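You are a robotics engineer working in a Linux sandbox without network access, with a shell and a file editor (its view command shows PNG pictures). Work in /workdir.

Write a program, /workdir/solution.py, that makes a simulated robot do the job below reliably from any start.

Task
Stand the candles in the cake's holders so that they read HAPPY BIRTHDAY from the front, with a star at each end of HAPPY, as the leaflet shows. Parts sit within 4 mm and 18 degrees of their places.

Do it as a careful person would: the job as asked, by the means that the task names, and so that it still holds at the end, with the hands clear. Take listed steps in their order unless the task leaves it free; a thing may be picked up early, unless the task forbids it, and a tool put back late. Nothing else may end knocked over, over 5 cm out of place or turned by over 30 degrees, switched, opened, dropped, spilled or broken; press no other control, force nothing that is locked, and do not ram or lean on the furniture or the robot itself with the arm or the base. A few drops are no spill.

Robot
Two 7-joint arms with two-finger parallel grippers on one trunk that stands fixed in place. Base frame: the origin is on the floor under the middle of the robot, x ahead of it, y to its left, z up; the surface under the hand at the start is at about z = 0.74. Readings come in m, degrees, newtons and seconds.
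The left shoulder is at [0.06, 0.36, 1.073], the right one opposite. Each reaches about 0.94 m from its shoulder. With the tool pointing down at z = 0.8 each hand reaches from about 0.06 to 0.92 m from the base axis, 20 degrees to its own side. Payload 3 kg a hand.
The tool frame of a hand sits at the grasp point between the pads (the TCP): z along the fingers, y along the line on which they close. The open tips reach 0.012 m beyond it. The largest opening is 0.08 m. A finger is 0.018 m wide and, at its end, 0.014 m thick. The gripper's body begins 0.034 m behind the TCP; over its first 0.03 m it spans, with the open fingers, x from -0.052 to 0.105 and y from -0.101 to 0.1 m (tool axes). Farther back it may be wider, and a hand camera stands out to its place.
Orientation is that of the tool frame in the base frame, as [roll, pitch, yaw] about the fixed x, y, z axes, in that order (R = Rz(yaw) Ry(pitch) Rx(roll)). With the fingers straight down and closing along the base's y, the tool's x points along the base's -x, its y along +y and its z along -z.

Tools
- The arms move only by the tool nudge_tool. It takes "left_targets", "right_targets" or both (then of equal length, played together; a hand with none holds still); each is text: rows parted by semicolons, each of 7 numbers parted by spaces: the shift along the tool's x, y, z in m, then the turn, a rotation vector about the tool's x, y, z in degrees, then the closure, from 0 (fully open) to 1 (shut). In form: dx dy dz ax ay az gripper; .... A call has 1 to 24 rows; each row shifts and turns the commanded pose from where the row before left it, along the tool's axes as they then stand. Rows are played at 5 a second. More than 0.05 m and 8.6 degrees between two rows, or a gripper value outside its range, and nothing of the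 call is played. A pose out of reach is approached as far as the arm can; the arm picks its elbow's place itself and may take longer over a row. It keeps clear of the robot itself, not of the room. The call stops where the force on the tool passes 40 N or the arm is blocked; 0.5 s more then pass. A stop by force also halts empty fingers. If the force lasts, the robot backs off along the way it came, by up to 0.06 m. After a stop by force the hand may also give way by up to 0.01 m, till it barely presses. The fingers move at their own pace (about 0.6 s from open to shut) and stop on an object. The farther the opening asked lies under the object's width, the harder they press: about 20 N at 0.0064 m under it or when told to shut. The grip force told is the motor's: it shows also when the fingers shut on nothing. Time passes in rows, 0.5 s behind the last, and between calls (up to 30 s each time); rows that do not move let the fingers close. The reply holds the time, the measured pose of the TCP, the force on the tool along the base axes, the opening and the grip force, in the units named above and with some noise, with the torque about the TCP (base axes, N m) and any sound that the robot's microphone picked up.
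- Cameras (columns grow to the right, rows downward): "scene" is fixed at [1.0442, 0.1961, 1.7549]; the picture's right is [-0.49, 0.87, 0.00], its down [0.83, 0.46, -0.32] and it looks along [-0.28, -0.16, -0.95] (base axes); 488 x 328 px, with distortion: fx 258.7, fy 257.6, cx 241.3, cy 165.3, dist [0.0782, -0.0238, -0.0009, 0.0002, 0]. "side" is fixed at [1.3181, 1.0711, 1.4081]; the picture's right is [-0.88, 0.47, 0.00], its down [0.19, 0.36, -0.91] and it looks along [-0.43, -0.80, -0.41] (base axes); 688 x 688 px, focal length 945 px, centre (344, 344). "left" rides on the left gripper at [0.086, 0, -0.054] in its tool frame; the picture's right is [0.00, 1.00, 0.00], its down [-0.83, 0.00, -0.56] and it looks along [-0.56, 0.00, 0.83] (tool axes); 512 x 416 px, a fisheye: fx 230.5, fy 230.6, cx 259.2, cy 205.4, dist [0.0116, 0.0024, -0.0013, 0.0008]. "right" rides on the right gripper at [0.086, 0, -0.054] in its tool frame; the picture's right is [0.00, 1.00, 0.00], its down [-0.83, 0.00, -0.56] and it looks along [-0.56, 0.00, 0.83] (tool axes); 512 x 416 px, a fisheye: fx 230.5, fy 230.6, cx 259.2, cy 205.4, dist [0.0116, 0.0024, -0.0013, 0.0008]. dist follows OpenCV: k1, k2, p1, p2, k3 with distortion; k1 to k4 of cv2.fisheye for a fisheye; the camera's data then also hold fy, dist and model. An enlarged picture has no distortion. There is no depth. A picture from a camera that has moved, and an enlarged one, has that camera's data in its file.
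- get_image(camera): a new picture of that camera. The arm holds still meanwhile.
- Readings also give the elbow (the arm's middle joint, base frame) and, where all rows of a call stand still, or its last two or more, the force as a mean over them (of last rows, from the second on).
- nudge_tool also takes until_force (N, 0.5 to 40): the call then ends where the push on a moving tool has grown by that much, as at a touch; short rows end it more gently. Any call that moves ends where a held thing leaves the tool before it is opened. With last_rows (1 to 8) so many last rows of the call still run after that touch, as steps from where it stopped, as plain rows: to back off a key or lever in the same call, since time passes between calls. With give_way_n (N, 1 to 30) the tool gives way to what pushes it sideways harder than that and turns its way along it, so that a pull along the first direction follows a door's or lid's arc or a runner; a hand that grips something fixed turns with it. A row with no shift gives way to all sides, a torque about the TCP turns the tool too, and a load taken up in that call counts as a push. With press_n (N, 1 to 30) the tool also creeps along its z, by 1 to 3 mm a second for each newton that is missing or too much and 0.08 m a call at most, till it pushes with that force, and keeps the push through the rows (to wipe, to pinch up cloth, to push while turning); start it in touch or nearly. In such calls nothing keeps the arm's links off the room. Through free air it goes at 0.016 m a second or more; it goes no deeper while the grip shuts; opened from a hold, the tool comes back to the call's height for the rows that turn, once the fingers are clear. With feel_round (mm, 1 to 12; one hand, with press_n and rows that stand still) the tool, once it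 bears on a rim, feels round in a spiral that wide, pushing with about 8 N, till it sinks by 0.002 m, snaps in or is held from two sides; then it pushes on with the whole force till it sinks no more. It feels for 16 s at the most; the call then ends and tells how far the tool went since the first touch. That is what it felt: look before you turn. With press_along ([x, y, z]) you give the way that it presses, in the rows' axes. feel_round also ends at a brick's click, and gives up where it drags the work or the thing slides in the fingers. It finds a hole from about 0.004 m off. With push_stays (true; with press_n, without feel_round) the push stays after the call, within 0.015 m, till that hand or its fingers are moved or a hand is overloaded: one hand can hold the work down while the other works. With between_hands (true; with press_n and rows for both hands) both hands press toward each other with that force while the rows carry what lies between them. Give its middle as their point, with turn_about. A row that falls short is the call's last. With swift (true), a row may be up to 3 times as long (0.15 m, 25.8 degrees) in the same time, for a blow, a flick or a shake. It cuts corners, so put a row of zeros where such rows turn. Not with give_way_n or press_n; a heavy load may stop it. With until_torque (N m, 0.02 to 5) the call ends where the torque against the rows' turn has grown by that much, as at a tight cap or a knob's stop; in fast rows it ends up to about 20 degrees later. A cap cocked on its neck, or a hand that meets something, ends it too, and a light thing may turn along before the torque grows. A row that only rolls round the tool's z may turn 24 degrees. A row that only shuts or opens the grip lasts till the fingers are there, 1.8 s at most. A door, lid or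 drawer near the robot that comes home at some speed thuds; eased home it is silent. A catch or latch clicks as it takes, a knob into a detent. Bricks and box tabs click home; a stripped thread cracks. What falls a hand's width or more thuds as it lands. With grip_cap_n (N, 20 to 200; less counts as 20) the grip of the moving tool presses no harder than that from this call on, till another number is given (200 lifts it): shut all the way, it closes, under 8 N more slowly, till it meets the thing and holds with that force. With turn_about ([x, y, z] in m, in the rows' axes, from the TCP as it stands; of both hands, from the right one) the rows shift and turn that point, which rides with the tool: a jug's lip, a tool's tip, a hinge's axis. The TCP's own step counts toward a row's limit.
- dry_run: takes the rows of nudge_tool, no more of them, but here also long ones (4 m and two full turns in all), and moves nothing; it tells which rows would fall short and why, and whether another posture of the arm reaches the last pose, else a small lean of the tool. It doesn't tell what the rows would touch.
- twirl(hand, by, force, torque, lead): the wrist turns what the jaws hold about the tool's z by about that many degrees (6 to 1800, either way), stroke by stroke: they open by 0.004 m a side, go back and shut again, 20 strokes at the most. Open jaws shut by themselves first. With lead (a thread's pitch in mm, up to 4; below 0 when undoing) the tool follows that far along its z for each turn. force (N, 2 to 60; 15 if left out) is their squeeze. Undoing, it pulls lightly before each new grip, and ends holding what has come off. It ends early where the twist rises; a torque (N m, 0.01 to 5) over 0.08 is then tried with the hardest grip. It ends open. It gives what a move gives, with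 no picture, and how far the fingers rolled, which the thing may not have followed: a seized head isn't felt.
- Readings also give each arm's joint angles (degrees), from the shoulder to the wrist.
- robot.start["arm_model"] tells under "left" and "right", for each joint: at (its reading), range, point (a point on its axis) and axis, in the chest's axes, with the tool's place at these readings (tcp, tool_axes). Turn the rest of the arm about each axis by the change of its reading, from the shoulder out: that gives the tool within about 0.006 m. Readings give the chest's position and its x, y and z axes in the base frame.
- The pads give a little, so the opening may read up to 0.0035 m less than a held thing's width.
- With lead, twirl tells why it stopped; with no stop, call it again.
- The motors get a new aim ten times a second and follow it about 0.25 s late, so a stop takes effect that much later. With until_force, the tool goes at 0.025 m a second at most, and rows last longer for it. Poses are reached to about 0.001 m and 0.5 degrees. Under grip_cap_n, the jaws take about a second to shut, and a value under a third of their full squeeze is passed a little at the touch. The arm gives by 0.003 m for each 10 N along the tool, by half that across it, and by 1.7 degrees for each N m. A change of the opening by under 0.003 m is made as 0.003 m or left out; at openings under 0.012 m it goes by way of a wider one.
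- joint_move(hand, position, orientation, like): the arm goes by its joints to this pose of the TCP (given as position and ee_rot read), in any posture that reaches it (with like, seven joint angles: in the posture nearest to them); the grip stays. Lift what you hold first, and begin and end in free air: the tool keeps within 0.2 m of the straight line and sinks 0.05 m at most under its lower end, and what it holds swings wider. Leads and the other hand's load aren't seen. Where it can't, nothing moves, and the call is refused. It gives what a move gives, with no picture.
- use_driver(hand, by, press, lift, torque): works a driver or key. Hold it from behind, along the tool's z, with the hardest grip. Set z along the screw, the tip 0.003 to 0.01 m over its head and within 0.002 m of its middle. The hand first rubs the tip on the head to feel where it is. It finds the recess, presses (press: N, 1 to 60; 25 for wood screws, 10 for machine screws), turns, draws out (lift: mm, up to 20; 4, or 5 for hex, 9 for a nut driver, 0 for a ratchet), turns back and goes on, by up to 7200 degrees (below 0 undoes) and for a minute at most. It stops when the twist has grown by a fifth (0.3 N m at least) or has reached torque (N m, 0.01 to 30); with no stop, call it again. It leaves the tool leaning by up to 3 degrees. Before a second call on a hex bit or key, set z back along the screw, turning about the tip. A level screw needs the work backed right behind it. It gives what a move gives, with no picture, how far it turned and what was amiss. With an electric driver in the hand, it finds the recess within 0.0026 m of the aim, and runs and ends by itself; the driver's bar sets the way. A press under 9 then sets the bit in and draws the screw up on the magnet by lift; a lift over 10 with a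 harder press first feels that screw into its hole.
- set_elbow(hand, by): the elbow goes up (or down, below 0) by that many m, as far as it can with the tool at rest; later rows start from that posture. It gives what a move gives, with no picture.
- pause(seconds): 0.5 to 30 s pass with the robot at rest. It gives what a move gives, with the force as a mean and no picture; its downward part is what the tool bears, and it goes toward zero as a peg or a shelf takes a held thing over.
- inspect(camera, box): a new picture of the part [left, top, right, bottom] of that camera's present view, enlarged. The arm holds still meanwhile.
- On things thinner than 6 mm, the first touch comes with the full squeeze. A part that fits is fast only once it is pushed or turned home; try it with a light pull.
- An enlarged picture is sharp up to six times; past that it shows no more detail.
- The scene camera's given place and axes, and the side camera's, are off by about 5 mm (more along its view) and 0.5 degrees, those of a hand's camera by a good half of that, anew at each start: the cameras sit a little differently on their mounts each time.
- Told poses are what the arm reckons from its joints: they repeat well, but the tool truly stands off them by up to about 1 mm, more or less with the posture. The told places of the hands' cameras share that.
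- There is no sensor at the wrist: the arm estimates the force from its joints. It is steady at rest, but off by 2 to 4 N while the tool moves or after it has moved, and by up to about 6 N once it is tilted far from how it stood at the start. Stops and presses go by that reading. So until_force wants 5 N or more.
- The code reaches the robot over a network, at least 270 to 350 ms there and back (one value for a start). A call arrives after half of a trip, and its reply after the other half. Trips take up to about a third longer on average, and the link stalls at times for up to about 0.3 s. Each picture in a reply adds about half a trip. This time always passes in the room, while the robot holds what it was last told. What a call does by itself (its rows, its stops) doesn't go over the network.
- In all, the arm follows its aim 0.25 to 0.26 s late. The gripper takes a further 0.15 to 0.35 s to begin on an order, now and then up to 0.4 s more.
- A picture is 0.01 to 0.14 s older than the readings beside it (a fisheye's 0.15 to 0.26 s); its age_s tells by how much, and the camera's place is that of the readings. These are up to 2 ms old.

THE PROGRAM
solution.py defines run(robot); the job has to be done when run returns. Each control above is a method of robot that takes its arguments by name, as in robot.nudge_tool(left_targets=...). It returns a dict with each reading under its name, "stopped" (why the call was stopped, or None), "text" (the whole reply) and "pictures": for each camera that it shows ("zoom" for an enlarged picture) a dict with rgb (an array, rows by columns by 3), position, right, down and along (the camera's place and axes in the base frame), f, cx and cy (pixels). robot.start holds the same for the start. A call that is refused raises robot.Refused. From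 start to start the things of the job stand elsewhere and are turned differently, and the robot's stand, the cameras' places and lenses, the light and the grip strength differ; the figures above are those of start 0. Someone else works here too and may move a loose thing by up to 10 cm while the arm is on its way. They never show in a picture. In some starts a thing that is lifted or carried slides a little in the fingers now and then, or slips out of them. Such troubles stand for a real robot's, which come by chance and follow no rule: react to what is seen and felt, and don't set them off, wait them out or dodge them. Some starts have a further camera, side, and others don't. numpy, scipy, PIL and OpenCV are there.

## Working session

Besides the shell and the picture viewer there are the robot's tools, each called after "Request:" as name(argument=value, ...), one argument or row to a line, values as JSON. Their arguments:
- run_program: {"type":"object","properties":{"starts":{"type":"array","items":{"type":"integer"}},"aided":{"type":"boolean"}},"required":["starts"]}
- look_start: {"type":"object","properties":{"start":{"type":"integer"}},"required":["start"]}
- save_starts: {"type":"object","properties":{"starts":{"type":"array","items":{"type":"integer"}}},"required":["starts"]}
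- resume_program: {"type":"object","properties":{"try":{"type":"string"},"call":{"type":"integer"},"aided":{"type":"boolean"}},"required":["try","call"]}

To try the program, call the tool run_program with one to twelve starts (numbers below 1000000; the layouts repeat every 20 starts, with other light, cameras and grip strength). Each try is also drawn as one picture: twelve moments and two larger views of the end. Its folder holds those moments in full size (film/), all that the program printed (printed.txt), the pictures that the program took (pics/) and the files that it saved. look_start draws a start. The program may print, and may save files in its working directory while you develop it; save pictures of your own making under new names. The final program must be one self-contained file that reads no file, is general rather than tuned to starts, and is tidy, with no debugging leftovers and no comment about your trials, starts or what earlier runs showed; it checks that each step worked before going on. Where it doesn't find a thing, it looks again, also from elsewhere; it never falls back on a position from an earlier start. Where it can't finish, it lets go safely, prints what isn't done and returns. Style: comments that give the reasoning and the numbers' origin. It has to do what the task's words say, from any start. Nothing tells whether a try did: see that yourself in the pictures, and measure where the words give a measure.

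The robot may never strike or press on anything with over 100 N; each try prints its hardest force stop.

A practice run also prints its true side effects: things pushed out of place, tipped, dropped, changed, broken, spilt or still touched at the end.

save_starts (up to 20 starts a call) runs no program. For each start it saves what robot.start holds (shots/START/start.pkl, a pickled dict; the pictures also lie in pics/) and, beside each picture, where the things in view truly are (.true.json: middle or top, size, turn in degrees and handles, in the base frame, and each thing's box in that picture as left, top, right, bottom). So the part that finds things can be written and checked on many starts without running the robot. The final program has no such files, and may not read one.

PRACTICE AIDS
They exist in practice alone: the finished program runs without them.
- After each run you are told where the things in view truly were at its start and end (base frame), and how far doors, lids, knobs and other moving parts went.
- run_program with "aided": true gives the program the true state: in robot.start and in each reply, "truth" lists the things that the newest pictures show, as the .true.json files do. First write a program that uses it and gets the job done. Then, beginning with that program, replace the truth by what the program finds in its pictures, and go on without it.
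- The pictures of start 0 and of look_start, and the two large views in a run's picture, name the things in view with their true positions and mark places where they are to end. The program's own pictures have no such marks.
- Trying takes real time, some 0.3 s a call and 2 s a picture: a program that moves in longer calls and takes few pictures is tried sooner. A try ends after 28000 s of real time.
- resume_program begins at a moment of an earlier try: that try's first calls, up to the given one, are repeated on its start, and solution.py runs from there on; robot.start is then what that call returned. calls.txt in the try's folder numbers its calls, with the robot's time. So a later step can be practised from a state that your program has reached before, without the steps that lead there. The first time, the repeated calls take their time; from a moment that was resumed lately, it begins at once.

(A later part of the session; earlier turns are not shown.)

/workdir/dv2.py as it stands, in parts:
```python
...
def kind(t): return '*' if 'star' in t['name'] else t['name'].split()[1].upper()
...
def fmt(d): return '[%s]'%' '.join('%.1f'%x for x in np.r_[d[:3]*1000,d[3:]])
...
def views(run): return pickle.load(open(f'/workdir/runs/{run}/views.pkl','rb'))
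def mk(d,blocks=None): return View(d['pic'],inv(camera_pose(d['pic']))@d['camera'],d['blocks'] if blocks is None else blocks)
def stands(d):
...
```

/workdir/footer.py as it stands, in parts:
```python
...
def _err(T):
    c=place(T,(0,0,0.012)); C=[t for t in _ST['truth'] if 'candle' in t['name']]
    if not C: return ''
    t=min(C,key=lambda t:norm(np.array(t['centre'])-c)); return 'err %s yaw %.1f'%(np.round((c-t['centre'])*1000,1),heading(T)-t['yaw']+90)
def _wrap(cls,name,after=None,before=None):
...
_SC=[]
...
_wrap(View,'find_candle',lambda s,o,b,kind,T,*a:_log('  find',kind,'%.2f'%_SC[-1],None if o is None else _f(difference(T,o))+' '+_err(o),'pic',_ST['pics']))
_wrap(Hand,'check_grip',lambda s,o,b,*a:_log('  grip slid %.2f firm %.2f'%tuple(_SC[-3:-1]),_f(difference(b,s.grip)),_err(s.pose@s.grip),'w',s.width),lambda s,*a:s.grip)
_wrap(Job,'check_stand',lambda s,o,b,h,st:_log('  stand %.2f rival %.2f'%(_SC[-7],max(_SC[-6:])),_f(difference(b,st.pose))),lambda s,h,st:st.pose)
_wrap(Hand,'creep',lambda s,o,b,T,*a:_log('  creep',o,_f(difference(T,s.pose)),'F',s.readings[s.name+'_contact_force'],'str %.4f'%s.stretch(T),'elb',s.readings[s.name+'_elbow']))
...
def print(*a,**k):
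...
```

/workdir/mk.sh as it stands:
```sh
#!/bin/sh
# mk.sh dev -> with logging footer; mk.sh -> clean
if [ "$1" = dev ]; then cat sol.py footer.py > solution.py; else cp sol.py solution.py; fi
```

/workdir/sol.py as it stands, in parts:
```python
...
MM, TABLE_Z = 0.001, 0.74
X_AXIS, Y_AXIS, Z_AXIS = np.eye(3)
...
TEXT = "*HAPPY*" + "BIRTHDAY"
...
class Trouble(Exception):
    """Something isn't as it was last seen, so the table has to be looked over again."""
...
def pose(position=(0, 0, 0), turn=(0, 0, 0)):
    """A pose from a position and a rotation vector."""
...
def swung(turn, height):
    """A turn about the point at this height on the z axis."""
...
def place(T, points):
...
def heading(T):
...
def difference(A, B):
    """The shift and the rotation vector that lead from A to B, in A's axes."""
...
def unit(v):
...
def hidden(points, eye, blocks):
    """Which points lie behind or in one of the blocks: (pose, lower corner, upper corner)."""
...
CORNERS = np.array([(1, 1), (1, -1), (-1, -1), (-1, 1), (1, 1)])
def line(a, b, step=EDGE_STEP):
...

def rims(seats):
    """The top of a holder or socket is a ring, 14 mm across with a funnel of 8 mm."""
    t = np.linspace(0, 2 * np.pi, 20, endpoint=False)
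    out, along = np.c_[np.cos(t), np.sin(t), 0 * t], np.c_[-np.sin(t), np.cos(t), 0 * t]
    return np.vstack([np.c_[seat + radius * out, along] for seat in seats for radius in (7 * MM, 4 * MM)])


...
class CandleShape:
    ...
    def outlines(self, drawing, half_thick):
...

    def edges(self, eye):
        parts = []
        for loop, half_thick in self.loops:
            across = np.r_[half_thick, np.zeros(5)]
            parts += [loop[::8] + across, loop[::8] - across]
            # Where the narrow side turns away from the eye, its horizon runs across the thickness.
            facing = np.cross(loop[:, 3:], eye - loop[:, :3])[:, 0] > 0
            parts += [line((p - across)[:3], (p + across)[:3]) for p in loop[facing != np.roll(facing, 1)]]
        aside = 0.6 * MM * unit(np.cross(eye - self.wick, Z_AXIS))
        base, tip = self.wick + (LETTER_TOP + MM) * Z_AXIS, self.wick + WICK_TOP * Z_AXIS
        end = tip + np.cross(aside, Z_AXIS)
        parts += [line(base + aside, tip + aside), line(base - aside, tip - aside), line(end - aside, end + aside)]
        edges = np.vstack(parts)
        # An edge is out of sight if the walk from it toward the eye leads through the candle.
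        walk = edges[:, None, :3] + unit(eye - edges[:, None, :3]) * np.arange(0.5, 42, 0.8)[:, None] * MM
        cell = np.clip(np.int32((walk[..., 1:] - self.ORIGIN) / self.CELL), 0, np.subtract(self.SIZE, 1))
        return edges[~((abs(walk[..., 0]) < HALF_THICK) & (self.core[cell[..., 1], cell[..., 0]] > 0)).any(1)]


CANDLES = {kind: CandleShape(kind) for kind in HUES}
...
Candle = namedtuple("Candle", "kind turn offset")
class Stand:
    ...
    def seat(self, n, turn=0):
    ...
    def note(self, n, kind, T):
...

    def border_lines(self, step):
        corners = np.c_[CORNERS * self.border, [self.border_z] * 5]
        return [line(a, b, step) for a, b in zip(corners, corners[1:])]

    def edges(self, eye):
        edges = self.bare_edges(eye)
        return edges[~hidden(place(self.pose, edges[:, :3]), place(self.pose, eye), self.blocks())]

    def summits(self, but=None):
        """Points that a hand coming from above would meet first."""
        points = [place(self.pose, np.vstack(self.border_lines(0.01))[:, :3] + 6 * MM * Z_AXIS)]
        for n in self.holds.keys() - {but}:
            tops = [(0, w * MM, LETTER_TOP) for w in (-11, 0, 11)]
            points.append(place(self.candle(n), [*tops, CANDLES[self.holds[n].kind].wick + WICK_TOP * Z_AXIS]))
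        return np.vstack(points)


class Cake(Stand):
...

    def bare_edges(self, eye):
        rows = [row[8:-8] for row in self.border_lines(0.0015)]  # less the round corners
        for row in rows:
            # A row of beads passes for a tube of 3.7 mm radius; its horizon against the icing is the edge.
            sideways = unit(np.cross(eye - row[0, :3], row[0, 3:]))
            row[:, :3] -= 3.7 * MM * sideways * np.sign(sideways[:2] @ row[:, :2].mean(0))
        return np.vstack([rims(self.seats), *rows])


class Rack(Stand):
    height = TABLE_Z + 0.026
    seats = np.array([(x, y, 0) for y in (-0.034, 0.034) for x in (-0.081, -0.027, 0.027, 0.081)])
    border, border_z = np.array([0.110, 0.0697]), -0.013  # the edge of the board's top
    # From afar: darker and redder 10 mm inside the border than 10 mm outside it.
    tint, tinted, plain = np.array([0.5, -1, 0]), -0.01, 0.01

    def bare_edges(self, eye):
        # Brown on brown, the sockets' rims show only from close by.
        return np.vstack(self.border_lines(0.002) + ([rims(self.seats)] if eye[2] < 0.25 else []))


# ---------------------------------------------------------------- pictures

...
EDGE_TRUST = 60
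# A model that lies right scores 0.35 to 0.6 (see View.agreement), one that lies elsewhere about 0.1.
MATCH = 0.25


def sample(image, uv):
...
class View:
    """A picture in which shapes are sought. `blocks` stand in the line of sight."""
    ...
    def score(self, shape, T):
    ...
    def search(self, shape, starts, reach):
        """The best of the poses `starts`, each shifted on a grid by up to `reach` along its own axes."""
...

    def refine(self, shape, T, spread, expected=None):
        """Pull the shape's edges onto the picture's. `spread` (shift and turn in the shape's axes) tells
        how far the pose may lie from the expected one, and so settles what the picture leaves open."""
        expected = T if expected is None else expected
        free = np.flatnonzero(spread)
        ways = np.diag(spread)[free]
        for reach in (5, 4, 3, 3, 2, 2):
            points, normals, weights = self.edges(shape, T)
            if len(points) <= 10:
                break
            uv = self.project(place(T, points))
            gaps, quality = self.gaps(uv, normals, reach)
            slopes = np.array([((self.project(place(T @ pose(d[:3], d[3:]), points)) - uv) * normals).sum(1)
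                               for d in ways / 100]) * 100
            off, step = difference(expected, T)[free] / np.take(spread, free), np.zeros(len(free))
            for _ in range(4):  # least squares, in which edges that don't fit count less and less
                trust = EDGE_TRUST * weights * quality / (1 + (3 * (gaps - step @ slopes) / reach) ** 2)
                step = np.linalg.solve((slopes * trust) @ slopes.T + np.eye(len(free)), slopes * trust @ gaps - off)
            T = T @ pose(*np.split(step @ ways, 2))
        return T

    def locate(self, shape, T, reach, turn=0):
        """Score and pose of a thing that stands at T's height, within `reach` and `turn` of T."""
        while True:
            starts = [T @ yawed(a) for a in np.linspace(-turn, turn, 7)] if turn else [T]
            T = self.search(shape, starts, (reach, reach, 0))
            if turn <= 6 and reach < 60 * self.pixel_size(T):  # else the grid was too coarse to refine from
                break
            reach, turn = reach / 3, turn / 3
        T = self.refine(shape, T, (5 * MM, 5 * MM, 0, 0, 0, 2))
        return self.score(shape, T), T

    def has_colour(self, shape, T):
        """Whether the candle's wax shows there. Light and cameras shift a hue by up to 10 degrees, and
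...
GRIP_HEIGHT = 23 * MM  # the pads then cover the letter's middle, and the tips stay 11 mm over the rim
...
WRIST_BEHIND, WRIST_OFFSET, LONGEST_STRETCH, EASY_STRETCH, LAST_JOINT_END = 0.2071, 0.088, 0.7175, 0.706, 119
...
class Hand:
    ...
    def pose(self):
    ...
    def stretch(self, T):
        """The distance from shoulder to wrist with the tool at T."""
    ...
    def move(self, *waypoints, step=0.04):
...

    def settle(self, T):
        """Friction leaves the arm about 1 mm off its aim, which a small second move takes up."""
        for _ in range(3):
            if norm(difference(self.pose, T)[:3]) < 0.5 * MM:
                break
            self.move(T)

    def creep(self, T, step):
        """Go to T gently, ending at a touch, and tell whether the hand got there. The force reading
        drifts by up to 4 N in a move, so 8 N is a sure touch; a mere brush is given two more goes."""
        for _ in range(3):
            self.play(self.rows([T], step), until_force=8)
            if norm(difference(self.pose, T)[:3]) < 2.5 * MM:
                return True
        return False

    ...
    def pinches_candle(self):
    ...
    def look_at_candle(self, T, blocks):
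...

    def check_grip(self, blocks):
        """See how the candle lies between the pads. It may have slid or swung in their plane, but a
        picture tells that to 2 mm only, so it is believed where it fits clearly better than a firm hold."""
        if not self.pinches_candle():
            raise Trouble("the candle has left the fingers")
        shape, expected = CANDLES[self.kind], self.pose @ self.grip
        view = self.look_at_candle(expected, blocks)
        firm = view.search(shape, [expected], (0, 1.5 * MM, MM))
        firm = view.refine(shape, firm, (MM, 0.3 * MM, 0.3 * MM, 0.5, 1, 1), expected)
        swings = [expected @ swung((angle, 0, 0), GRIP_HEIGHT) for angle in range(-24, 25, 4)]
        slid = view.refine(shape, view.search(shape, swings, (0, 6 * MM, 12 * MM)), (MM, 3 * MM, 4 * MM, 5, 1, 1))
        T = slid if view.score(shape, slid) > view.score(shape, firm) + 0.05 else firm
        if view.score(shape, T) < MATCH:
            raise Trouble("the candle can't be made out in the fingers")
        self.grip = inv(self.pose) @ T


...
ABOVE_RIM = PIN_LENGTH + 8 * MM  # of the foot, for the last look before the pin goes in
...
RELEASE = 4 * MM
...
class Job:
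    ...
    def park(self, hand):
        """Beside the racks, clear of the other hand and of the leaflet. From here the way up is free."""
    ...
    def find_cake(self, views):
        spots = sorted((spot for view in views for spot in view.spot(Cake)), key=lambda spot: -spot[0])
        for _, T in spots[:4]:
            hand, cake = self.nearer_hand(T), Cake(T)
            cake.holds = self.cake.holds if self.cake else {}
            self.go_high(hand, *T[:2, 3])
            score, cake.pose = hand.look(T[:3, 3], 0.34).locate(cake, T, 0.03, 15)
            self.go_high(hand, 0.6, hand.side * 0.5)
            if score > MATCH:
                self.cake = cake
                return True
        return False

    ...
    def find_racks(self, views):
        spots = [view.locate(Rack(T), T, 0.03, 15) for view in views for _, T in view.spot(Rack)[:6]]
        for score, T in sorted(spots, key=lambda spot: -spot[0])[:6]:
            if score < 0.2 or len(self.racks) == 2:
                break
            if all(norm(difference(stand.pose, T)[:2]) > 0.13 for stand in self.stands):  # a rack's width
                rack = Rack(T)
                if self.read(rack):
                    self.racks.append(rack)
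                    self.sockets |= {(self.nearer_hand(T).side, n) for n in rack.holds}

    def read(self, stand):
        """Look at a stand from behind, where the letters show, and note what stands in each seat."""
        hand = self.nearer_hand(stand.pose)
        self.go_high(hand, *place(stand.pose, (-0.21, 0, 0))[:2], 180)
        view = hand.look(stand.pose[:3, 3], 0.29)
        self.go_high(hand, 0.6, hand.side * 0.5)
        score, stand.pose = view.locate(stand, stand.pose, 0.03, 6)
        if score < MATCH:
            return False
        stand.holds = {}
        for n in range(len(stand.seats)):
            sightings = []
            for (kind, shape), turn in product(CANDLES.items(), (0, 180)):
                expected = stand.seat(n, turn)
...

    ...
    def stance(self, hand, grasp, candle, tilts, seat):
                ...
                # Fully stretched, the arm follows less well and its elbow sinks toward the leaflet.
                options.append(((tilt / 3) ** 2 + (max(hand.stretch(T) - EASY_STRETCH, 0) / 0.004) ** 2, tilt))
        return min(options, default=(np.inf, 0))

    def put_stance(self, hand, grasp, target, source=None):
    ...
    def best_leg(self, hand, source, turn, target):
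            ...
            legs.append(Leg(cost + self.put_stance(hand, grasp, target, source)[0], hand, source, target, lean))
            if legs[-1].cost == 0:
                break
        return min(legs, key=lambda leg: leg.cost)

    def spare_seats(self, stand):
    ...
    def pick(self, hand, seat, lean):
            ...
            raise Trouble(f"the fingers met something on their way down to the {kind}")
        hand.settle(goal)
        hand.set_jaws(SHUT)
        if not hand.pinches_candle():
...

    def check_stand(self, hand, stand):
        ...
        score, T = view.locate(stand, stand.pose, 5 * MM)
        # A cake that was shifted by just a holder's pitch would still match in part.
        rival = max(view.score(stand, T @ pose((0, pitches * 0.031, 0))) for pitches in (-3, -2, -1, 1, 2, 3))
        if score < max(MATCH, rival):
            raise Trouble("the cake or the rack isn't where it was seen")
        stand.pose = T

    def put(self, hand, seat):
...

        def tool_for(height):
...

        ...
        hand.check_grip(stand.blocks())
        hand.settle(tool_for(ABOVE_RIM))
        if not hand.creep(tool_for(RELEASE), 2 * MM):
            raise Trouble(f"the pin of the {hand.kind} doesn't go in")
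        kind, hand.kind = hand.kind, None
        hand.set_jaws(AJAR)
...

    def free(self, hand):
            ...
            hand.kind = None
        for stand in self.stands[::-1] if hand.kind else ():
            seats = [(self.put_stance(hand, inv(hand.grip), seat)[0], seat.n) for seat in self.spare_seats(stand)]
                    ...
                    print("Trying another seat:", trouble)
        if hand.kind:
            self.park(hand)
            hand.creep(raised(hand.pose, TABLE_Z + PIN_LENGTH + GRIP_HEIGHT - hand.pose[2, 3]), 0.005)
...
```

```bash
cd /workdir; python - <<'EOF'
s=open('sol.py').read()
s=s.replace('''def rims(seats):''','''def rectangle(half, z, step):
    corners = np.c_[CORNERS * half, [z] * 5]
    return [line(a, b, step) for a, b in zip(corners, corners[1:])]


def rims(seats):''')
a=s.index('    def border_lines(self, step):'); b=s.index('    def edges(self, eye):\n        edges = self.bare_edges')
s=s[:a]+s[b:]
s=s.replace('''        edges = self.bare_edges(eye)
''','''        # From afar a socket's rim doesn't show, brown on brown, and a candle may stand on any holder.
        edges = np.vstack(self.outlines(eye) + ([rims(self.seats)] if eye[2] < 0.25 else []))
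''')
s=s.replace('''np.vstack(self.border_lines(0.01))[:, :3] + 6 * MM * Z_AXIS)]''','''np.vstack(rectangle(self.border, self.border_z + 6 * MM, 0.01))[:, :3])]''')
a=s.index('    def bare_edges(self, eye):\n        rows'); b=s.index('class Rack(Stand):')
s=s[:a]+'''    def outlines(self, eye):
        board = np.vstack(rectangle((0.093, 0.158), -0.068, 0.002))
        sponge = np.eye(4), (*-self.border - 0.003, -0.07), (*self.border + 0.003, self.border_z + 0.003)
        edges = [board[~hidden(board[:, :3], eye, [sponge])]]
        for row in rectangle(self.border, self.border_z, 0.002):
            # A row of beads passes for a tube of 3.7 mm radius with a horizon on each side.
            sideways = np.r_[3.7 * MM * unit(np.cross(eye - row[0, :3], row[0, 3:])), np.zeros(3)]
            edges += [row[6:-6] + sideways, row[6:-6] - sideways]  # less the round corners
        return edges


'''+s[b:]
a=s.index('    def bare_edges(self, eye):\n        # Brown'); b=s.index('# ---------------------------------------------------------------- pictures')
s=s[:a]+'''    def outlines(self, eye):
        return rectangle(self.border, self.border_z, 0.002)


'''+s[b:]
a=s.index('        # A cake that was shifted by just'); b=s.index('            raise Trouble("the cake or the rack')
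s=s[:a]+'        if score < MATCH:\n'+s[b:]
open('sol.py','w').write(s)
EOF
cat > u5.py <<'EOF'
from dv2 import *
V=views('009_start41'); rng=np.random.default_rng(0)
def truecake(d): return pose((0.6235,0.0045,0.818),(0,0,2.55)) if d['call']>612 else pose((0.6235,0.0015,0.818),(0,0,2.2))
def trueholds(d,ck):
    ck.holds={}
    for t in d['truth']:
        if 'candle' in t['name'] and abs(t['centre'][2]-0.83)<0.002:
            n=int(np.argmin(norm(place(ck.pose,ck.seats)-t['centre'],axis=1))); ck.holds[n]=Candle(kind(t),0,0)
k=0
for d in V:
    T0=truecake(d)
    if d['size'] in (0.29,0.34) and norm(d['at'][:2]-T0[:2,3])<0.03 and d['call']<720:
        v=mk(d); o=''
        for known in (1,0):
            ck=Cake(T0)
            if known: trueholds(d,ck)
            for i in range(2):
                ck.pose=T0@pose((*rng.uniform(-.012,.012,2),0),(0,0,rng.uniform(-4,4))); sc,T=v.locate(ck,ck.pose,0.03,15 if d['size']>0.3 else 6); e=difference(T0,T); o+=' %.2f(%.1f %.1f %.1f)'%(sc,e[0]*1000,e[1]*1000,e[5])
        ck.pose=T0@pose((0.05,0.06,0)); o+=' far %.2f'%v.locate(ck,ck.pose,0.03,15)[0]
        print(d['call'],d['size'],o)
    if d['size'] is None and d['kind'] and norm(d['pose'][:2,3]-T0[:2,3])<0.13 and d['call']<660 and (k:=k+1)%3==0:
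        v=mk(d); ck=stands(d)[0]; P=ck.pose; sc,T=v.locate(ck,P,0.005); o=''
        for sh in ((0,0.015),(0,0.031),(0.02,0.0),(0.03,0.05),(0.058,0.015)):
            ck.pose=P@pose((*sh,0)); o+=' %.2f'%v.locate(ck,ck.pose,0.005)[0]
        print('   close',d['call'],d['hand'],'z %.3f'%d['pose'][2,3],len(ck.holds),'%.2f'%sc,fmt(difference(P,T)),'moved',o)
EOF
python u5.py
```

```text
12 0.34  0.36(3.9 -0.5 0.2) 0.28(3.9 27.1 -0.0) 0.36(3.9 -0.5 0.2) 0.36(3.9 -0.5 0.2) far 0.22
33 0.29  0.36(0.2 1.3 -0.0) 0.36(0.2 1.3 -0.0) 0.36(0.2 1.3 -0.0) 0.36(0.2 1.3 -0.0) far 0.06
   close 69 left z 0.915 1 0.41 [0.4 0.2 0.0 0.0 0.0 0.2] moved  0.15 0.37 0.04 0.02 0.11
   close 92 right z 0.876 2 0.37 [0.4 -0.0 0.0 0.0 0.0 0.0] moved  0.14 0.25 0.07 0.01 0.05
   close 130 left z 0.914 3 0.39 [-0.5 0.1 0.0 0.0 0.0 -0.0] moved  0.17 0.33 0.08 0.02 0.08
   close 155 right z 0.861 4 0.36 [0.2 -0.1 0.0 0.0 0.0 0.0] moved  0.17 0.36 0.04 0.02 0.06
   close 191 left z 0.914 6 0.37 [0.3 0.2 0.0 0.0 0.0 0.1] moved  0.24 0.29 0.10 0.05 0.04
   close 213 left z 0.860 7 0.42 [0.0 -0.3 0.0 0.0 0.0 -0.0] moved  0.13 0.35 0.05 0.04 0.07
   close 250 left z 0.915 9 0.38 [0.9 0.4 0.0 0.0 0.0 0.2] moved  0.16 0.32 0.05 0.03 0.04
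275 0.34  0.39(-1.3 -0.1 -0.1) 0.39(-1.3 -0.1 -0.1) 0.39(-1.4 -0.0 -0.1) 0.39(-1.3 -0.1 -0.1) far 0.08
278 0.29  0.36(-0.1 1.0 -0.0) 0.36(-0.1 1.0 -0.0) 0.35(-0.1 1.0 -0.0) 0.35(-0.1 1.0 -0.0) far 0.07
   close 301 left z 0.861 9 0.42 [0.1 -0.1 0.0 0.0 0.0 -0.0] moved  0.11 0.40 0.05 0.06 0.00
   close 336 left z 0.916 11 0.36 [0.1 -0.3 0.0 0.0 0.0 -0.0] moved  0.24 0.29 0.12 0.02 0.06
364 0.34  0.22(0.1 29.4 -0.7) 0.37(0.3 -0.4 0.1) 0.37(0.3 -0.4 0.1) 0.37(0.3 -0.4 0.1) far 0.12
367 0.29  0.36(0.3 1.1 -0.0) 0.36(0.3 1.1 -0.0) 0.33(0.3 1.1 -0.0) 0.33(0.3 1.1 -0.0) far 0.08
   close 390 left z 0.860 11 0.41 [0.1 0.0 0.0 0.0 0.0 -0.0] moved  0.13 0.42 0.05 0.04 0.03
413 0.34  0.40(-1.2 -0.4 -0.1) 0.40(-1.2 -0.4 -0.1) 0.40(-1.2 -0.4 -0.1) 0.40(-1.2 -0.4 -0.1) far 0.06
416 0.29  0.36(0.3 1.4 -0.0) 0.36(0.3 1.4 -0.0) 0.33(0.3 1.4 -0.0) 0.33(0.3 1.4 -0.0) far 0.10
461 0.34  0.39(-1.8 -0.4 -0.1) 0.39(-1.8 -0.4 -0.1) 0.39(-1.8 -0.4 -0.1) 0.39(-1.8 -0.4 -0.1) far 0.07
464 0.29  0.36(0.3 1.2 -0.0) 0.36(0.3 1.2 -0.0) 0.33(0.3 1.2 -0.0) 0.33(0.3 1.2 -0.0) far 0.09
   close 481 left z 0.915 11 0.38 [-0.9 -1.1 0.0 0.0 0.0 0.2] moved  0.23 0.31 0.12 0.02 0.06
509 0.34  0.40(-1.5 -0.3 -0.1) 0.40(-1.5 -0.2 -0.1) 0.39(-1.5 -0.4 -0.0) 0.39(-1.5 -0.3 -0.0) far 0.07
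512 0.29  0.36(0.0 1.4 -0.0) 0.36(0.0 1.4 -0.0) 0.33(0.0 1.4 -0.0) 0.33(0.0 1.4 -0.0) far 0.11
   close 535 left z 0.860 11 0.40 [0.2 -0.1 0.0 0.0 0.0 -0.0] moved  0.11 0.41 0.06 0.05 0.03
560 0.34  0.40(-1.5 -0.2 -0.1) 0.40(-1.5 -0.3 -0.1) 0.40(-1.5 -0.2 -0.1) 0.40(-1.5 -0.3 -0.1) far 0.08
563 0.29  0.36(-0.3 1.1 0.0) 0.36(-0.3 1.1 -0.0) 0.33(-0.2 1.1 0.0) 0.33(-0.2 1.1 0.0) far 0.10
   close 605 left z 0.915 12 0.36 [1.3 0.8 0.0 0.0 0.0 0.1] moved  0.23 0.24 0.12 0.04 0.06
   close 626 left z 0.860 12 0.32 [0.2 0.2 0.0 0.0 0.0 -0.1] moved  0.20 0.17 0.11 0.03 0.08
661 0.34  0.39(-2.2 0.1 -0.1) 0.39(-2.2 0.1 -0.0) 0.38(-2.2 0.1 -0.1) 0.38(-2.2 0.1 -0.1) far 0.07
664 0.29  0.37(-0.5 1.6 -0.1) 0.37(-0.5 1.6 -0.1) 0.31(-0.4 1.6 -0.0) 0.31(-0.4 1.6 -0.1) far 0.09
679 0.34  0.38(-1.8 0.1 -0.1) 0.38(-1.8 0.1 -0.1) 0.38(-1.8 0.1 -0.1) 0.38(-1.8 0.1 -0.1) far 0.08
697 0.34  0.39(-1.7 0.0 -0.1) 0.39(-1.7 0.0 -0.1) 0.38(-1.7 0.1 -0.1) 0.38(-1.7 0.0 -0.1) far 0.08
```

```bash
cd /workdir; python - <<'EOF'
s=open('sol.py').read()
s=s.replace('''np.linspace(-turn, turn, 7)] if turn else [T]''','''np.linspace(-turn, turn, 13)] if turn else [T]''')
open('sol.py','w').write(s)
EOF
cat > u6.py <<'EOF'
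from dv2 import *
import sys,collections
V=views('009_start41'); rng=np.random.default_rng(0)
D=[d for d in V if d['kind'] and d['size']==0.07 and d['call']<660 and d['call'] not in (93,609)]
seen=set(); R=collections.defaultdict(list)
for d in D:
    key=(d['kind'],d['hand'],d['pose'][2,3]>0.9)
    if key in seen: continue
    seen.add(key)
    v=mk(d); sh=CANDLES[d['kind']]; E=d['pose']@d['grip']; t0=time.time()
    firm=v.refine(sh,v.search(sh,[E],(1.5*MM,MM,MM)),(MM,.3*MM,.3*MM,.5,1,1),E)
    X=E@pose((difference(E,firm)[0],0,0))
    down=v.refine(sh,v.search(sh,[X@pose((0,0,-0.006))],(0,0,7*MM)),(MM,.3*MM,3*MM,.5,1,1))
    o=''
    for pert in ((0,0,0),(2,-3,9),(-3,4,-7)):
        X2=X@pose((0,pert[0]*MM,pert[1]*MM))@swung((pert[2],0,0),GRIP_HEIGHT)
        sw=[X2@swung((a,0,0),GRIP_HEIGHT) for a in range(-18,19,3)]
        free=v.refine(sh,v.search(sh,sw,(0,6*MM,8*MM)),(MM,3*MM,4*MM,5,1,1))
        tip=lambda T:place(inv(E),place(T,(0,0,-0.012)))[1]*1000
        o+=' | %.2f tip %4.1f rot %5.1f'%(v.score(sh,free),tip(free),difference(E,free)[3])
    print(d['call'],d['kind'],d['hand'][0],'firm %.2f'%v.score(sh,firm),fmt(difference(E,firm)),'down %.2f %.1f'%(v.score(sh,down),difference(E,down)[2]*1000),o)
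EOF
time python u6.py
```

```text
51 H r firm 0.48 [-0.4 0.2 0.7 0.4 -0.1 -0.4] down 0.53 0.9  | 0.53 tip  2.2 rot   6.6 | 0.53 tip -0.4 rot  -0.4 | 0.55 tip -0.8 rot   1.4
54 H r firm 0.53 [0.3 -0.1 0.1 -0.1 0.0 0.2] down 0.53 0.2  | 0.53 tip  2.2 rot   6.5 | 0.53 tip  2.3 rot   6.6 | 0.52 tip  0.3 rot   1.2
70 A l firm 0.62 [0.1 -0.2 0.5 0.3 0.1 0.1] down 0.62 0.7  | 0.62 tip -0.3 rot  -0.7 | 0.62 tip -0.3 rot  -0.7 | 0.62 tip -0.4 rot  -1.1
73 A l firm 0.58 [0.2 0.3 -0.1 -0.1 0.0 -0.0] down 0.58 -0.1  | 0.60 tip  1.0 rot   1.0 | 0.60 tip  1.0 rot   1.3 | 0.54 tip -1.4 rot  -5.8
90 P r firm 0.56 [-0.9 0.0 1.1 -0.6 0.1 0.1] down 0.58 1.4  | 0.60 tip -0.0 rot   2.8 | 0.59 tip -0.8 rot   0.1 | 0.61 tip -0.0 rot   2.8
112 P l firm 0.56 [0.1 0.1 0.4 -0.2 0.1 0.1] down 0.56 0.4  | 0.56 tip -0.0 rot  -0.5 | 0.56 tip -0.0 rot  -0.5 | 0.56 tip  0.0 rot  -0.4
115 P l firm 0.54 [0.1 -0.0 0.3 -0.0 0.1 0.0] down 0.54 0.4  | 0.54 tip  0.0 rot  -0.2 | 0.54 tip  0.0 rot  -0.1 | 0.55 tip  0.7 rot   1.8
153 Y r firm 0.48 [-0.5 -0.0 0.3 0.2 0.3 0.3] down 0.51 0.5  | 0.52 tip -0.6 rot   0.1 | 0.52 tip -0.7 rot   0.1 | 0.52 tip -0.3 rot   1.2
156 Y r firm 0.50 [-0.0 -0.0 0.0 0.2 0.1 -0.0] down 0.50 0.0  | 0.50 tip -0.1 rot   0.2 | 0.50 tip -0.7 rot   0.1 | 0.52 tip  0.2 rot   1.4
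169 * r firm 0.58 [-0.3 -0.2 0.3 -0.4 0.1 -0.0] down 0.58 0.5  | 0.59 tip -0.4 rot   1.3 | 0.59 tip -0.4 rot   1.4 | 0.58 tip -0.4 rot   1.1
172 * r firm 0.60 [-0.4 0.1 0.2 -0.1 0.1 -0.1] down 0.60 0.3  | 0.60 tip  0.1 rot   1.7 | 0.60 tip  0.1 rot   1.3 | 0.60 tip  0.0 rot   1.1
192 * l firm 0.58 [-0.2 -0.0 0.2 -0.0 0.0 0.1] down 0.58 0.2  | 0.55 tip -2.3 rot  -4.7 | 0.55 tip -2.3 rot  -4.7 | 0.55 tip -2.4 rot  -4.8
195 * l firm 0.58 [0.5 0.2 0.2 0.0 0.1 0.1] down 0.58 0.2  | 0.59 tip  0.2 rot  -0.9 | 0.59 tip  0.2 rot  -0.9 | 0.52 tip -1.9 rot  -3.7
211 B l firm 0.59 [0.4 0.5 0.5 -0.3 0.1 0.0] down 0.60 0.6  | 0.60 tip -0.8 rot  -4.1 | 0.60 tip -0.8 rot  -4.1 | 0.60 tip  0.7 rot  -0.5
214 B l firm 0.59 [-0.2 -0.2 0.2 0.0 0.1 0.1] down 0.59 0.2  | 0.60 tip -0.5 rot  -0.9 | 0.59 tip -1.8 rot  -4.5 | 0.60 tip -0.5 rot  -0.8
231 I r firm 0.49 [-0.4 -0.0 0.7 -0.7 0.0 0.0] down 0.53 1.2  | 0.54 tip -0.9 rot  -0.4 | 0.54 tip -0.9 rot  -0.5 | 0.54 tip -0.8 rot  -0.4
234 I r firm 0.53 [-0.1 -0.0 -0.1 -0.0 0.1 0.1] down 0.53 -0.1  | 0.53 tip -1.4 rot  -0.7 | 0.53 tip  0.2 rot   0.1 | 0.53 tip -1.5 rot  -0.7
251 R l firm 0.58 [-0.1 0.3 0.3 -0.3 -0.0 0.0] down 0.58 0.4  | 0.58 tip  0.3 rot  -0.6 | 0.58 tip  0.2 rot  -0.6 | 0.58 tip  0.3 rot  -0.6
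259 R l firm 0.63 [-0.0 0.1 0.1 -0.0 -0.0 0.0] down 0.63 0.1  | 0.63 tip  0.3 rot   0.1 | 0.63 tip  0.2 rot   0.1 | 0.62 tip  0.3 rot   0.2
318 T l firm 0.46 [0.1 0.2 0.7 -0.3 0.1 0.2] down 0.47 0.8  | 0.48 tip  2.0 rot   3.2 | 0.47 tip  0.5 rot  -0.4 | 0.51 tip  0.1 rot  -1.3
321 T l firm 0.52 [-0.1 0.3 0.3 -0.6 -0.0 0.1] down 0.55 0.5  | 0.55 tip  0.7 rot  -0.8 | 0.55 tip  0.7 rot  -0.8 | 0.55 tip  0.7 rot  -0.8
337 H l firm 0.56 [0.0 -0.2 0.8 -0.2 0.2 0.1] down 0.56 0.9  | 0.57 tip -0.2 rot  -0.5 | 0.56 tip -0.2 rot  -0.4 | 0.57 tip -2.0 rot  -4.7
345 H l firm 0.60 [-0.2 0.0 0.1 -0.0 -0.0 0.0] down 0.60 0.1  | 0.60 tip  0.0 rot  -0.0 | 0.59 tip -1.5 rot  -3.8 | 0.59 tip -1.5 rot  -3.8
582 D r firm 0.50 [-0.6 0.3 0.7 -0.4 0.1 0.2] down 0.51 1.0  | 0.55 tip  0.3 rot   3.1 | 0.54 tip  0.3 rot   3.1 | 0.55 tip  0.3 rot   3.1
585 D r firm 0.51 [-0.0 -0.2 0.1 -0.0 0.1 0.2] down 0.51 0.1  | 0.56 tip  0.3 rot   3.5 | 0.56 tip  0.3 rot   3.5 | 0.56 tip  0.3 rot   3.5
640 Y l firm 0.53 [0.5 0.4 -0.3 0.1 0.1 -0.1] down 0.52 -0.3  | 0.55 tip  1.1 rot   0.3 | 0.55 tip  1.1 rot   0.3 | 0.55 tip  0.7 rot  -0.8
643 Y l firm 0.55 [-0.4 0.1 0.4 0.2 -0.1 0.1] down 0.56 0.4  | 0.55 tip  0.3 rot   0.2 | 0.55 tip  0.3 rot   0.2 | 0.53 tip -0.2 rot  -0.8
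real	0m14.190s
user	0m14.490s
sys	0m0.270s
```

```bash
cd /workdir; python - <<'EOF'
s=open('sol.py').read()
a=s.index('    def check_grip(self, blocks):'); b=s.index('        if view.score(shape, T) < MATCH:\n            raise Trouble("the candle can')
s=s[:a]+'''    def check_grip(self, blocks):
        """See how the candle lies between the pads. If it slides, its weight takes it straight down. Seen
        edge-on, any other slide shows to 2 mm only, so that is believed only where it fits clearly better."""
        if not self.pinches_candle():
            raise Trouble("the candle has left the fingers")
        shape, T = CANDLES[self.kind], self.pose @ self.grip
        view = self.look_at_candle(T, blocks)
        T = view.search(shape, [T @ pose((0, 0, -4 * MM))], (1.5 * MM, 0, 7 * MM))
        T = view.refine(shape, T, (MM, 0.3 * MM, 2 * MM, 0.5, 1, 1))
        swings = [T @ swung((angle, 0, 0), GRIP_HEIGHT) for angle in range(-24, 25, 3)]
        askew = view.refine(shape, view.search(shape, swings, (0, 7 * MM, 7 * MM)), (MM, 3 * MM, 4 * MM, 5, 1, 1))
        if view.score(shape, askew) > view.score(shape, T) + 0.1:
            T = askew
'''+s[b:]
a=s.index('    def settle(self, T):'); b=s.index('    def creep(self, T, step):')
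s=s[:a]+s[b:]
s=s.replace('        hand.settle(goal)\n','')
s=s.replace('''        hand.settle(tool_for(ABOVE_RIM))
        if not hand.creep(tool_for(RELEASE), 2 * MM):
            raise Trouble(f"the pin of the {hand.kind} doesn't go in")
''','''        # The funnel takes up 3 mm. A pin that lands on the rim is off along the row, where the view is weak.
        for aside in (0, 3.5 * MM, -3.5 * MM):
            shift = pose(aside * stand.pose[:3, 1])
            hand.move(shift @ tool_for(ABOVE_RIM), step=0.01)
            if hand.creep(shift @ tool_for(RELEASE), 2 * MM):
                break
            hand.move(shift @ tool_for(ABOVE_RIM), step=0.01)
        else:
            raise Trouble(f"the pin of the {hand.kind} doesn't go in")
''')
s=s.replace('''                options.append(((tilt / 3) ** 2 + (max(hand.stretch(T) - EASY_STRETCH, 0) / 0.004) ** 2, tilt))
''','''                stretch = hand.stretch(T)
                options.append(((tilt / 3) ** 2 + stretch + (max(stretch - EASY_STRETCH, 0) / 0.004) ** 2, tilt))
''')
s=s.replace('''            if legs[-1].cost == 0:
                break
''','')
a=s.index('        for stand in self.stands[::-1] if hand.kind else ():'); b=s.index('        if hand.kind:\n            self.park(hand)')
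s=s[:a]+'''        stands = sorted(self.racks, key=lambda rack: -hand.side * rack.pose[1, 3]) + [self.cake]
        for stand in stands:
            seats = self.spare_seats(stand) if hand.kind else None
            if seats:
                try:
                    self.put(hand, min(seats, key=lambda seat: self.put_stance(hand, inv(hand.grip), seat)))
                except Trouble as trouble:
                    print("Trying another seat:", trouble)
'''+s[b:]
s=s.replace('''    def refine(self, shape, T, spread, expected=None):
        """Pull the shape's edges onto the picture's. `spread` (shift and turn in the shape's axes) tells
        how far the pose may lie from the expected one, and so settles what the picture leaves open."""
        expected = T if expected is None else expected
        free = np.flatnonzero(spread)
''','''    def refine(self, shape, T, spread):
        """Pull the shape's edges onto the picture's. `spread` (shift and turn in the shape's axes) tells
        how far the pose may lie from the given one, and so settles what the picture leaves open."""
        expected, free = T, np.flatnonzero(spread)
''')
open('sol.py','w').write(s)
f=open('footer.py').read()
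f=f.replace("'  grip slid %.2f firm %.2f'","'  grip askew %.2f firm %.2f'").replace("'  stand %.2f rival %.2f'%(_SC[-7],max(_SC[-6:]))","'  stand %.2f'%_SC[-1]")
f=f.replace("return 'err %s yaw %.1f'%(np.round((c-t['centre'])*1000,1),heading(T)-t['yaw']+90)","return 'err %s yaw %.1f tilt %d'%(np.round((c-t['centre'])*1000,1),heading(T)-t['yaw']+90,t['tilt'])")
open('footer.py','w').write(f)
EOF
cat > u7.py <<'EOF'
from dv2 import *
V=views('009_start41')
for d in V:
    if d['call'] in (33,664):
        v=mk(d); ck=stands(d)[0]; sc,ck.pose=v.locate(ck,ck.pose,0.03,6); t0=time.time()
        for n in range(15):
            S_=[]
            for (k,sh),turn in product(CANDLES.items(),(0,180)):
                E=ck.seat(n,turn)
                if v.has_colour(sh,E) and (turn==0 or k in 'BDPR'): s_,T=v.locate(sh,E,3*MM); S_.append('%s%s %.2f'%(k,'r'*(turn>0),s_))
            print(n,TEXT[n],S_,end='; ')
        print(time.time()-t0)
EOF
python u7.py; ./mk.sh dev
```

```text
0 * []; 1 H []; 2 A []; 3 P []; 4 P []; 5 Y []; 6 * []; 7 B []; 8 I []; 9 R []; 10 T []; 11 H []; 12 D []; 13 A []; 14 Y []; 0.07131338119506836
0 * ['D 0.09', 'Dr 0.09', 'A 0.07', '* 0.32', 'P 0.07', 'Pr 0.09']; 1 H ['R 0.20', 'Rr 0.20', 'H 0.39']; 2 A ['D 0.12', 'Dr 0.10', 'A 0.44', '* 0.08', 'P 0.11', 'Pr 0.10']; 3 P ['D 0.27', 'Dr 0.17', 'A 0.12', '* 0.09', 'P 0.43', 'Pr 0.20']; 4 P ['D 0.26', 'Dr 0.15', 'A 0.12', '* 0.08', 'P 0.42', 'Pr 0.17']; 5 Y ['Y 0.40']; 6 * ['D 0.09', 'Dr 0.10', 'A 0.08', '* 0.33', 'P 0.09', 'Pr 0.07']; 7 B ['B 0.44', 'Br 0.23']; 8 I ['I 0.37']; 9 R ['R 0.40', 'Rr 0.21', 'D 0.24', 'Dr 0.16', 'A 0.14']; 10 T ['T 0.44']; 11 H []; 12 D ['D 0.41', 'Dr 0.16', 'A 0.12', '* 0.06']; 13 A ['D 0.11', 'Dr 0.11', 'A 0.42', '* 0.08', 'P 0.11', 'Pr 0.12']; 14 Y ['Y 0.38']; 4.163136959075928
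```

```bash
cd /workdir; python - <<'EOF'
s=open('sol.py').read()
s=s.replace('''# A model that lies right scores 0.35 to 0.6 (see View.agreement), one that lies elsewhere about 0.1.
MATCH = 0.25
''','''# A model that lies right scores 0.35 to 0.6 (see View.agreement), one that lies elsewhere about 0.1.
# Small things far off score 0.3 only.
MATCH, FAINT_MATCH = 0.25, 0.18
''')
s=s.replace("if score < 0.2 or len(self.racks) == 2:","if score < FAINT_MATCH or len(self.racks) == 2:")
s=s.replace("            if score > MATCH:\n                stand.note(n, kind, T)","            if score > FAINT_MATCH:\n                stand.note(n, kind, T)")
open('sol.py','w').write(s)
EOF
./mk.sh dev
cat > summ.py <<'EOF'
import sys,re,glob,numpy as np
for f in sorted(sum((glob.glob(f'/workdir/runs/{a}*/log.txt') for a in sys.argv[1:]),[])):
    L=open(f).read().splitlines(); T='\n'.join(L)
    g=lambda p:np.array([float(x) for x in re.findall(p,T)] or [np.nan])
    find=g(r'find . (\d\.\d+)'); st=g(r'stand (\d\.\d+)'); firm=g(r'firm (\d\.\d+)'); ask=g(r'askew (-?\d\.\d+)')
    print(f.split('/')[-2],'legs',T.count('LEG (') ,'find %.2f stand %.2f firm %.2f askew+%.2f'%(find.min(),st.min(),firm.min(),(ask-firm).max()),'far',g(r'(?:cake True|\]) (\d\.\d\d) [\[{]').min(),L[-1])
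    for l in L:
        m=re.search(r'grip.*?\[(.*?)\]',l); v=np.array(m.group(1).split(),float) if m else None
        m=re.search(r'(find|stand) .*?\[(.*?)\]',l); u=np.array(m.group(2).split(),float) if m else None
        if ('PRINT' in l and 'reads HAPPY' not in l) or 'STOP' in l or 'SOUND' in l or 'False' in l or ('None' in l and 'LEG' not in l) or (v is not None and (abs(v[:3]).max()>2 or abs(v[3:]).max()>3)) or (u is not None and abs(u[:3]).max()>3.2):
            print('    ',l.replace('the force on the tool changed by as much as was asked; the commanded pose now lies on the row\'s line, as far along as the tool got','force')[:200])
        m=re.search(r"LEG \((.*), (-?\d+), (?:np.float64\()?([\d.]+)",l)
        if m and (float(m.group(3))>2 or "'C" not in m.group(1).split(',')[-1]): print('    ',l.replace('np.float64',''))
EOF
```

```text
(no output)
```

Request:
run_program(
  starts=[40,50],
  aided=true,
)

```text
start 40: the program ran to its end; ended at 983 s after 433 calls; force stops 0; side effects: none; picture: runs/010_start40/film.png
truly, at the start (base frame, m): birthday cake middle [0.738, 0.097, 0.779], turned 90.0 degrees; star candle middle [0.679, 0.39, 0.778], turned 90.0 degrees; letter h candle middle [0.733, -0.19, 0.778], turned 90.0 degrees; letter a candle middle [0.787, 0.322, 0.778], turned 90.0 degrees; letter p candle middle [0.787, -0.122, 0.778], turned 90.0 degrees; letter p candle middle [0.679, 0.322, 0.778], turned 90.0 degrees; letter y candle middle [0.679, -0.19, 0.778], turned 90.0 degrees; star candle middle [0.841, -0.122, 0.778], turned 90.0 degrees; letter b candle middle [0.841, 0.322, 0.778], turned 90.0 degrees; letter i candle middle [0.787, -0.19, 0.778], turned 90.0 degrees; letter r candle middle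 [0.733, 0.322, 0.778], turned 90.0 degrees; letter t candle middle [0.679, -0.122, 0.778], turned 90.0 degrees; letter h candle middle [0.787, 0.39, 0.778], turned 90.0 degrees; letter d candle middle [0.841, -0.19, 0.778], turned 90.0 degrees; letter a candle middle [0.733, -0.122, 0.778], turned 90.0 degrees; letter y candle middle [0.733, 0.39, 0.778], turned 90.0 degrees
truly, at the end (base frame, m): birthday cake middle [0.738, 0.097, 0.779], turned 90.0 degrees; star candle middle [0.708, 0.19, 0.83], turned 90.0 degrees; letter h candle middle [0.708, 0.035, 0.83], turned 89.0 degrees; letter a candle middle [0.766, 0.174, 0.83], turned 89.0 degrees; letter p candle middle [0.717, -0.292, 0.752], turned -99.0 degrees; letter p candle middle [0.708, 0.097, 0.83], turned 90.0 degrees; letter y candle middle [0.679, -0.191, 0.778], turned 90.0 degrees; star candle middle [0.708, 0.003, 0.83], turned 90.0 degrees; letter b candle middle [0.766, -0.012, 0.83], turned 90.0 degrees; letter i candle middle [0.766, 0.019, 0.83], turned 89.0 degrees; letter r candle middle [0.766, 0.05, 0.83], turned 90.0 degrees; letter t candle middle [0.766, 0.081, 0.83], turned 89.0 degrees; letter h candle middle [0.766, 0.112, 0.83], turned 89.0 degrees; letter d candle middle [0.766, 0.143, 0.83], turned 90.0 degrees; letter a candle middle [0.708, 0.066, 0.83], turned 90.0 degrees; letter y candle middle [0.708, 0.159, 0.83], turned 89.0 degrees
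Looking again: held as it is, the P can't be brought to its seat
Trying another seat: the P doesn't stand where it was put
Not done: P in holder 5, Y in holder 15

start 50: the program ran to its end; ended at 1594 s after 585 calls; force stops 0; side effects: none; picture: runs/010_start50/film.png
truly, at the start (base frame, m): birthday cake middle [0.765, -0.06, 0.779], turned 91.0 degrees; star candle middle [0.679, 0.24, 0.778], turned 90.0 degrees; letter h candle middle [0.733, -0.34, 0.778], turned 90.0 degrees; letter a candle middle [0.787, 0.172, 0.778], turned 90.0 degrees; letter p candle middle [0.787, -0.272, 0.778], turned 90.0 degrees; letter p candle middle [0.679, 0.172, 0.778], turned 90.0 degrees; letter y candle middle [0.679, -0.34, 0.778], turned 90.0 degrees; star candle middle [0.841, -0.272, 0.778], turned 90.0 degrees; letter b candle middle [0.841, 0.172, 0.778], turned 90.0 degrees; letter i candle middle [0.787, -0.34, 0.778], turned 90.0 degrees; letter r candle middle [0.733, 0.172, 0.778], turned 90.0 degrees; letter t candle middle [0.679, -0.272, 0.778], turned 90.0 degrees; letter h candle middle [0.787, 0.24, 0.778], turned 90.0 degrees; letter d candle middle [0.841, -0.34, 0.778], turned 90.0 degrees; letter a candle middle [0.733, -0.272, 0.778], turned 90.0 degrees; letter y candle middle [0.733, 0.24, 0.778], turned 90.0 degrees
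truly, at the end (base frame, m): birthday cake middle [0.765, -0.06, 0.779], turned 91.0 degrees; star candle middle [0.733, 0.032, 0.83], turned 91.0 degrees; letter h candle middle [0.731, -0.34, 0.778], turned 90.0 degrees; letter a candle middle [0.791, 0.017, 0.83], turned 91.0 degrees; letter p candle middle [0.735, -0.061, 0.83], turned 91.0 degrees; letter p candle middle [0.734, -0.03, 0.83], turned 91.0 degrees; letter y candle middle [0.677, -0.34, 0.778], turned 90.0 degrees; star candle middle [0.736, -0.154, 0.83], turned 91.0 degrees; letter b candle middle [0.794, -0.168, 0.83], turned 91.0 degrees; letter i candle middle [0.785, -0.34, 0.778], turned 90.0 degrees; letter r candle middle [0.794, -0.107, 0.83], turned 91.0 degrees; letter t candle middle [0.793, -0.076, 0.83], turned 91.0 degrees; letter h candle middle [0.736, -0.123, 0.83], turned 91.0 degrees; letter d candle middle [0.792, -0.013, 0.83], turned 91.0 degrees; letter a candle middle [0.735, -0.092, 0.83], turned 91.0 degrees; letter y candle middle [0.733, 0.001, 0.83], turned 91.0 degrees
Looking again: the * isn't where it was seen
Looking again: the * isn't where it was seen
Looking again: the * isn't where it was seen
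Not done: I in holder 9, H in holder 12, Y in holder 15
```

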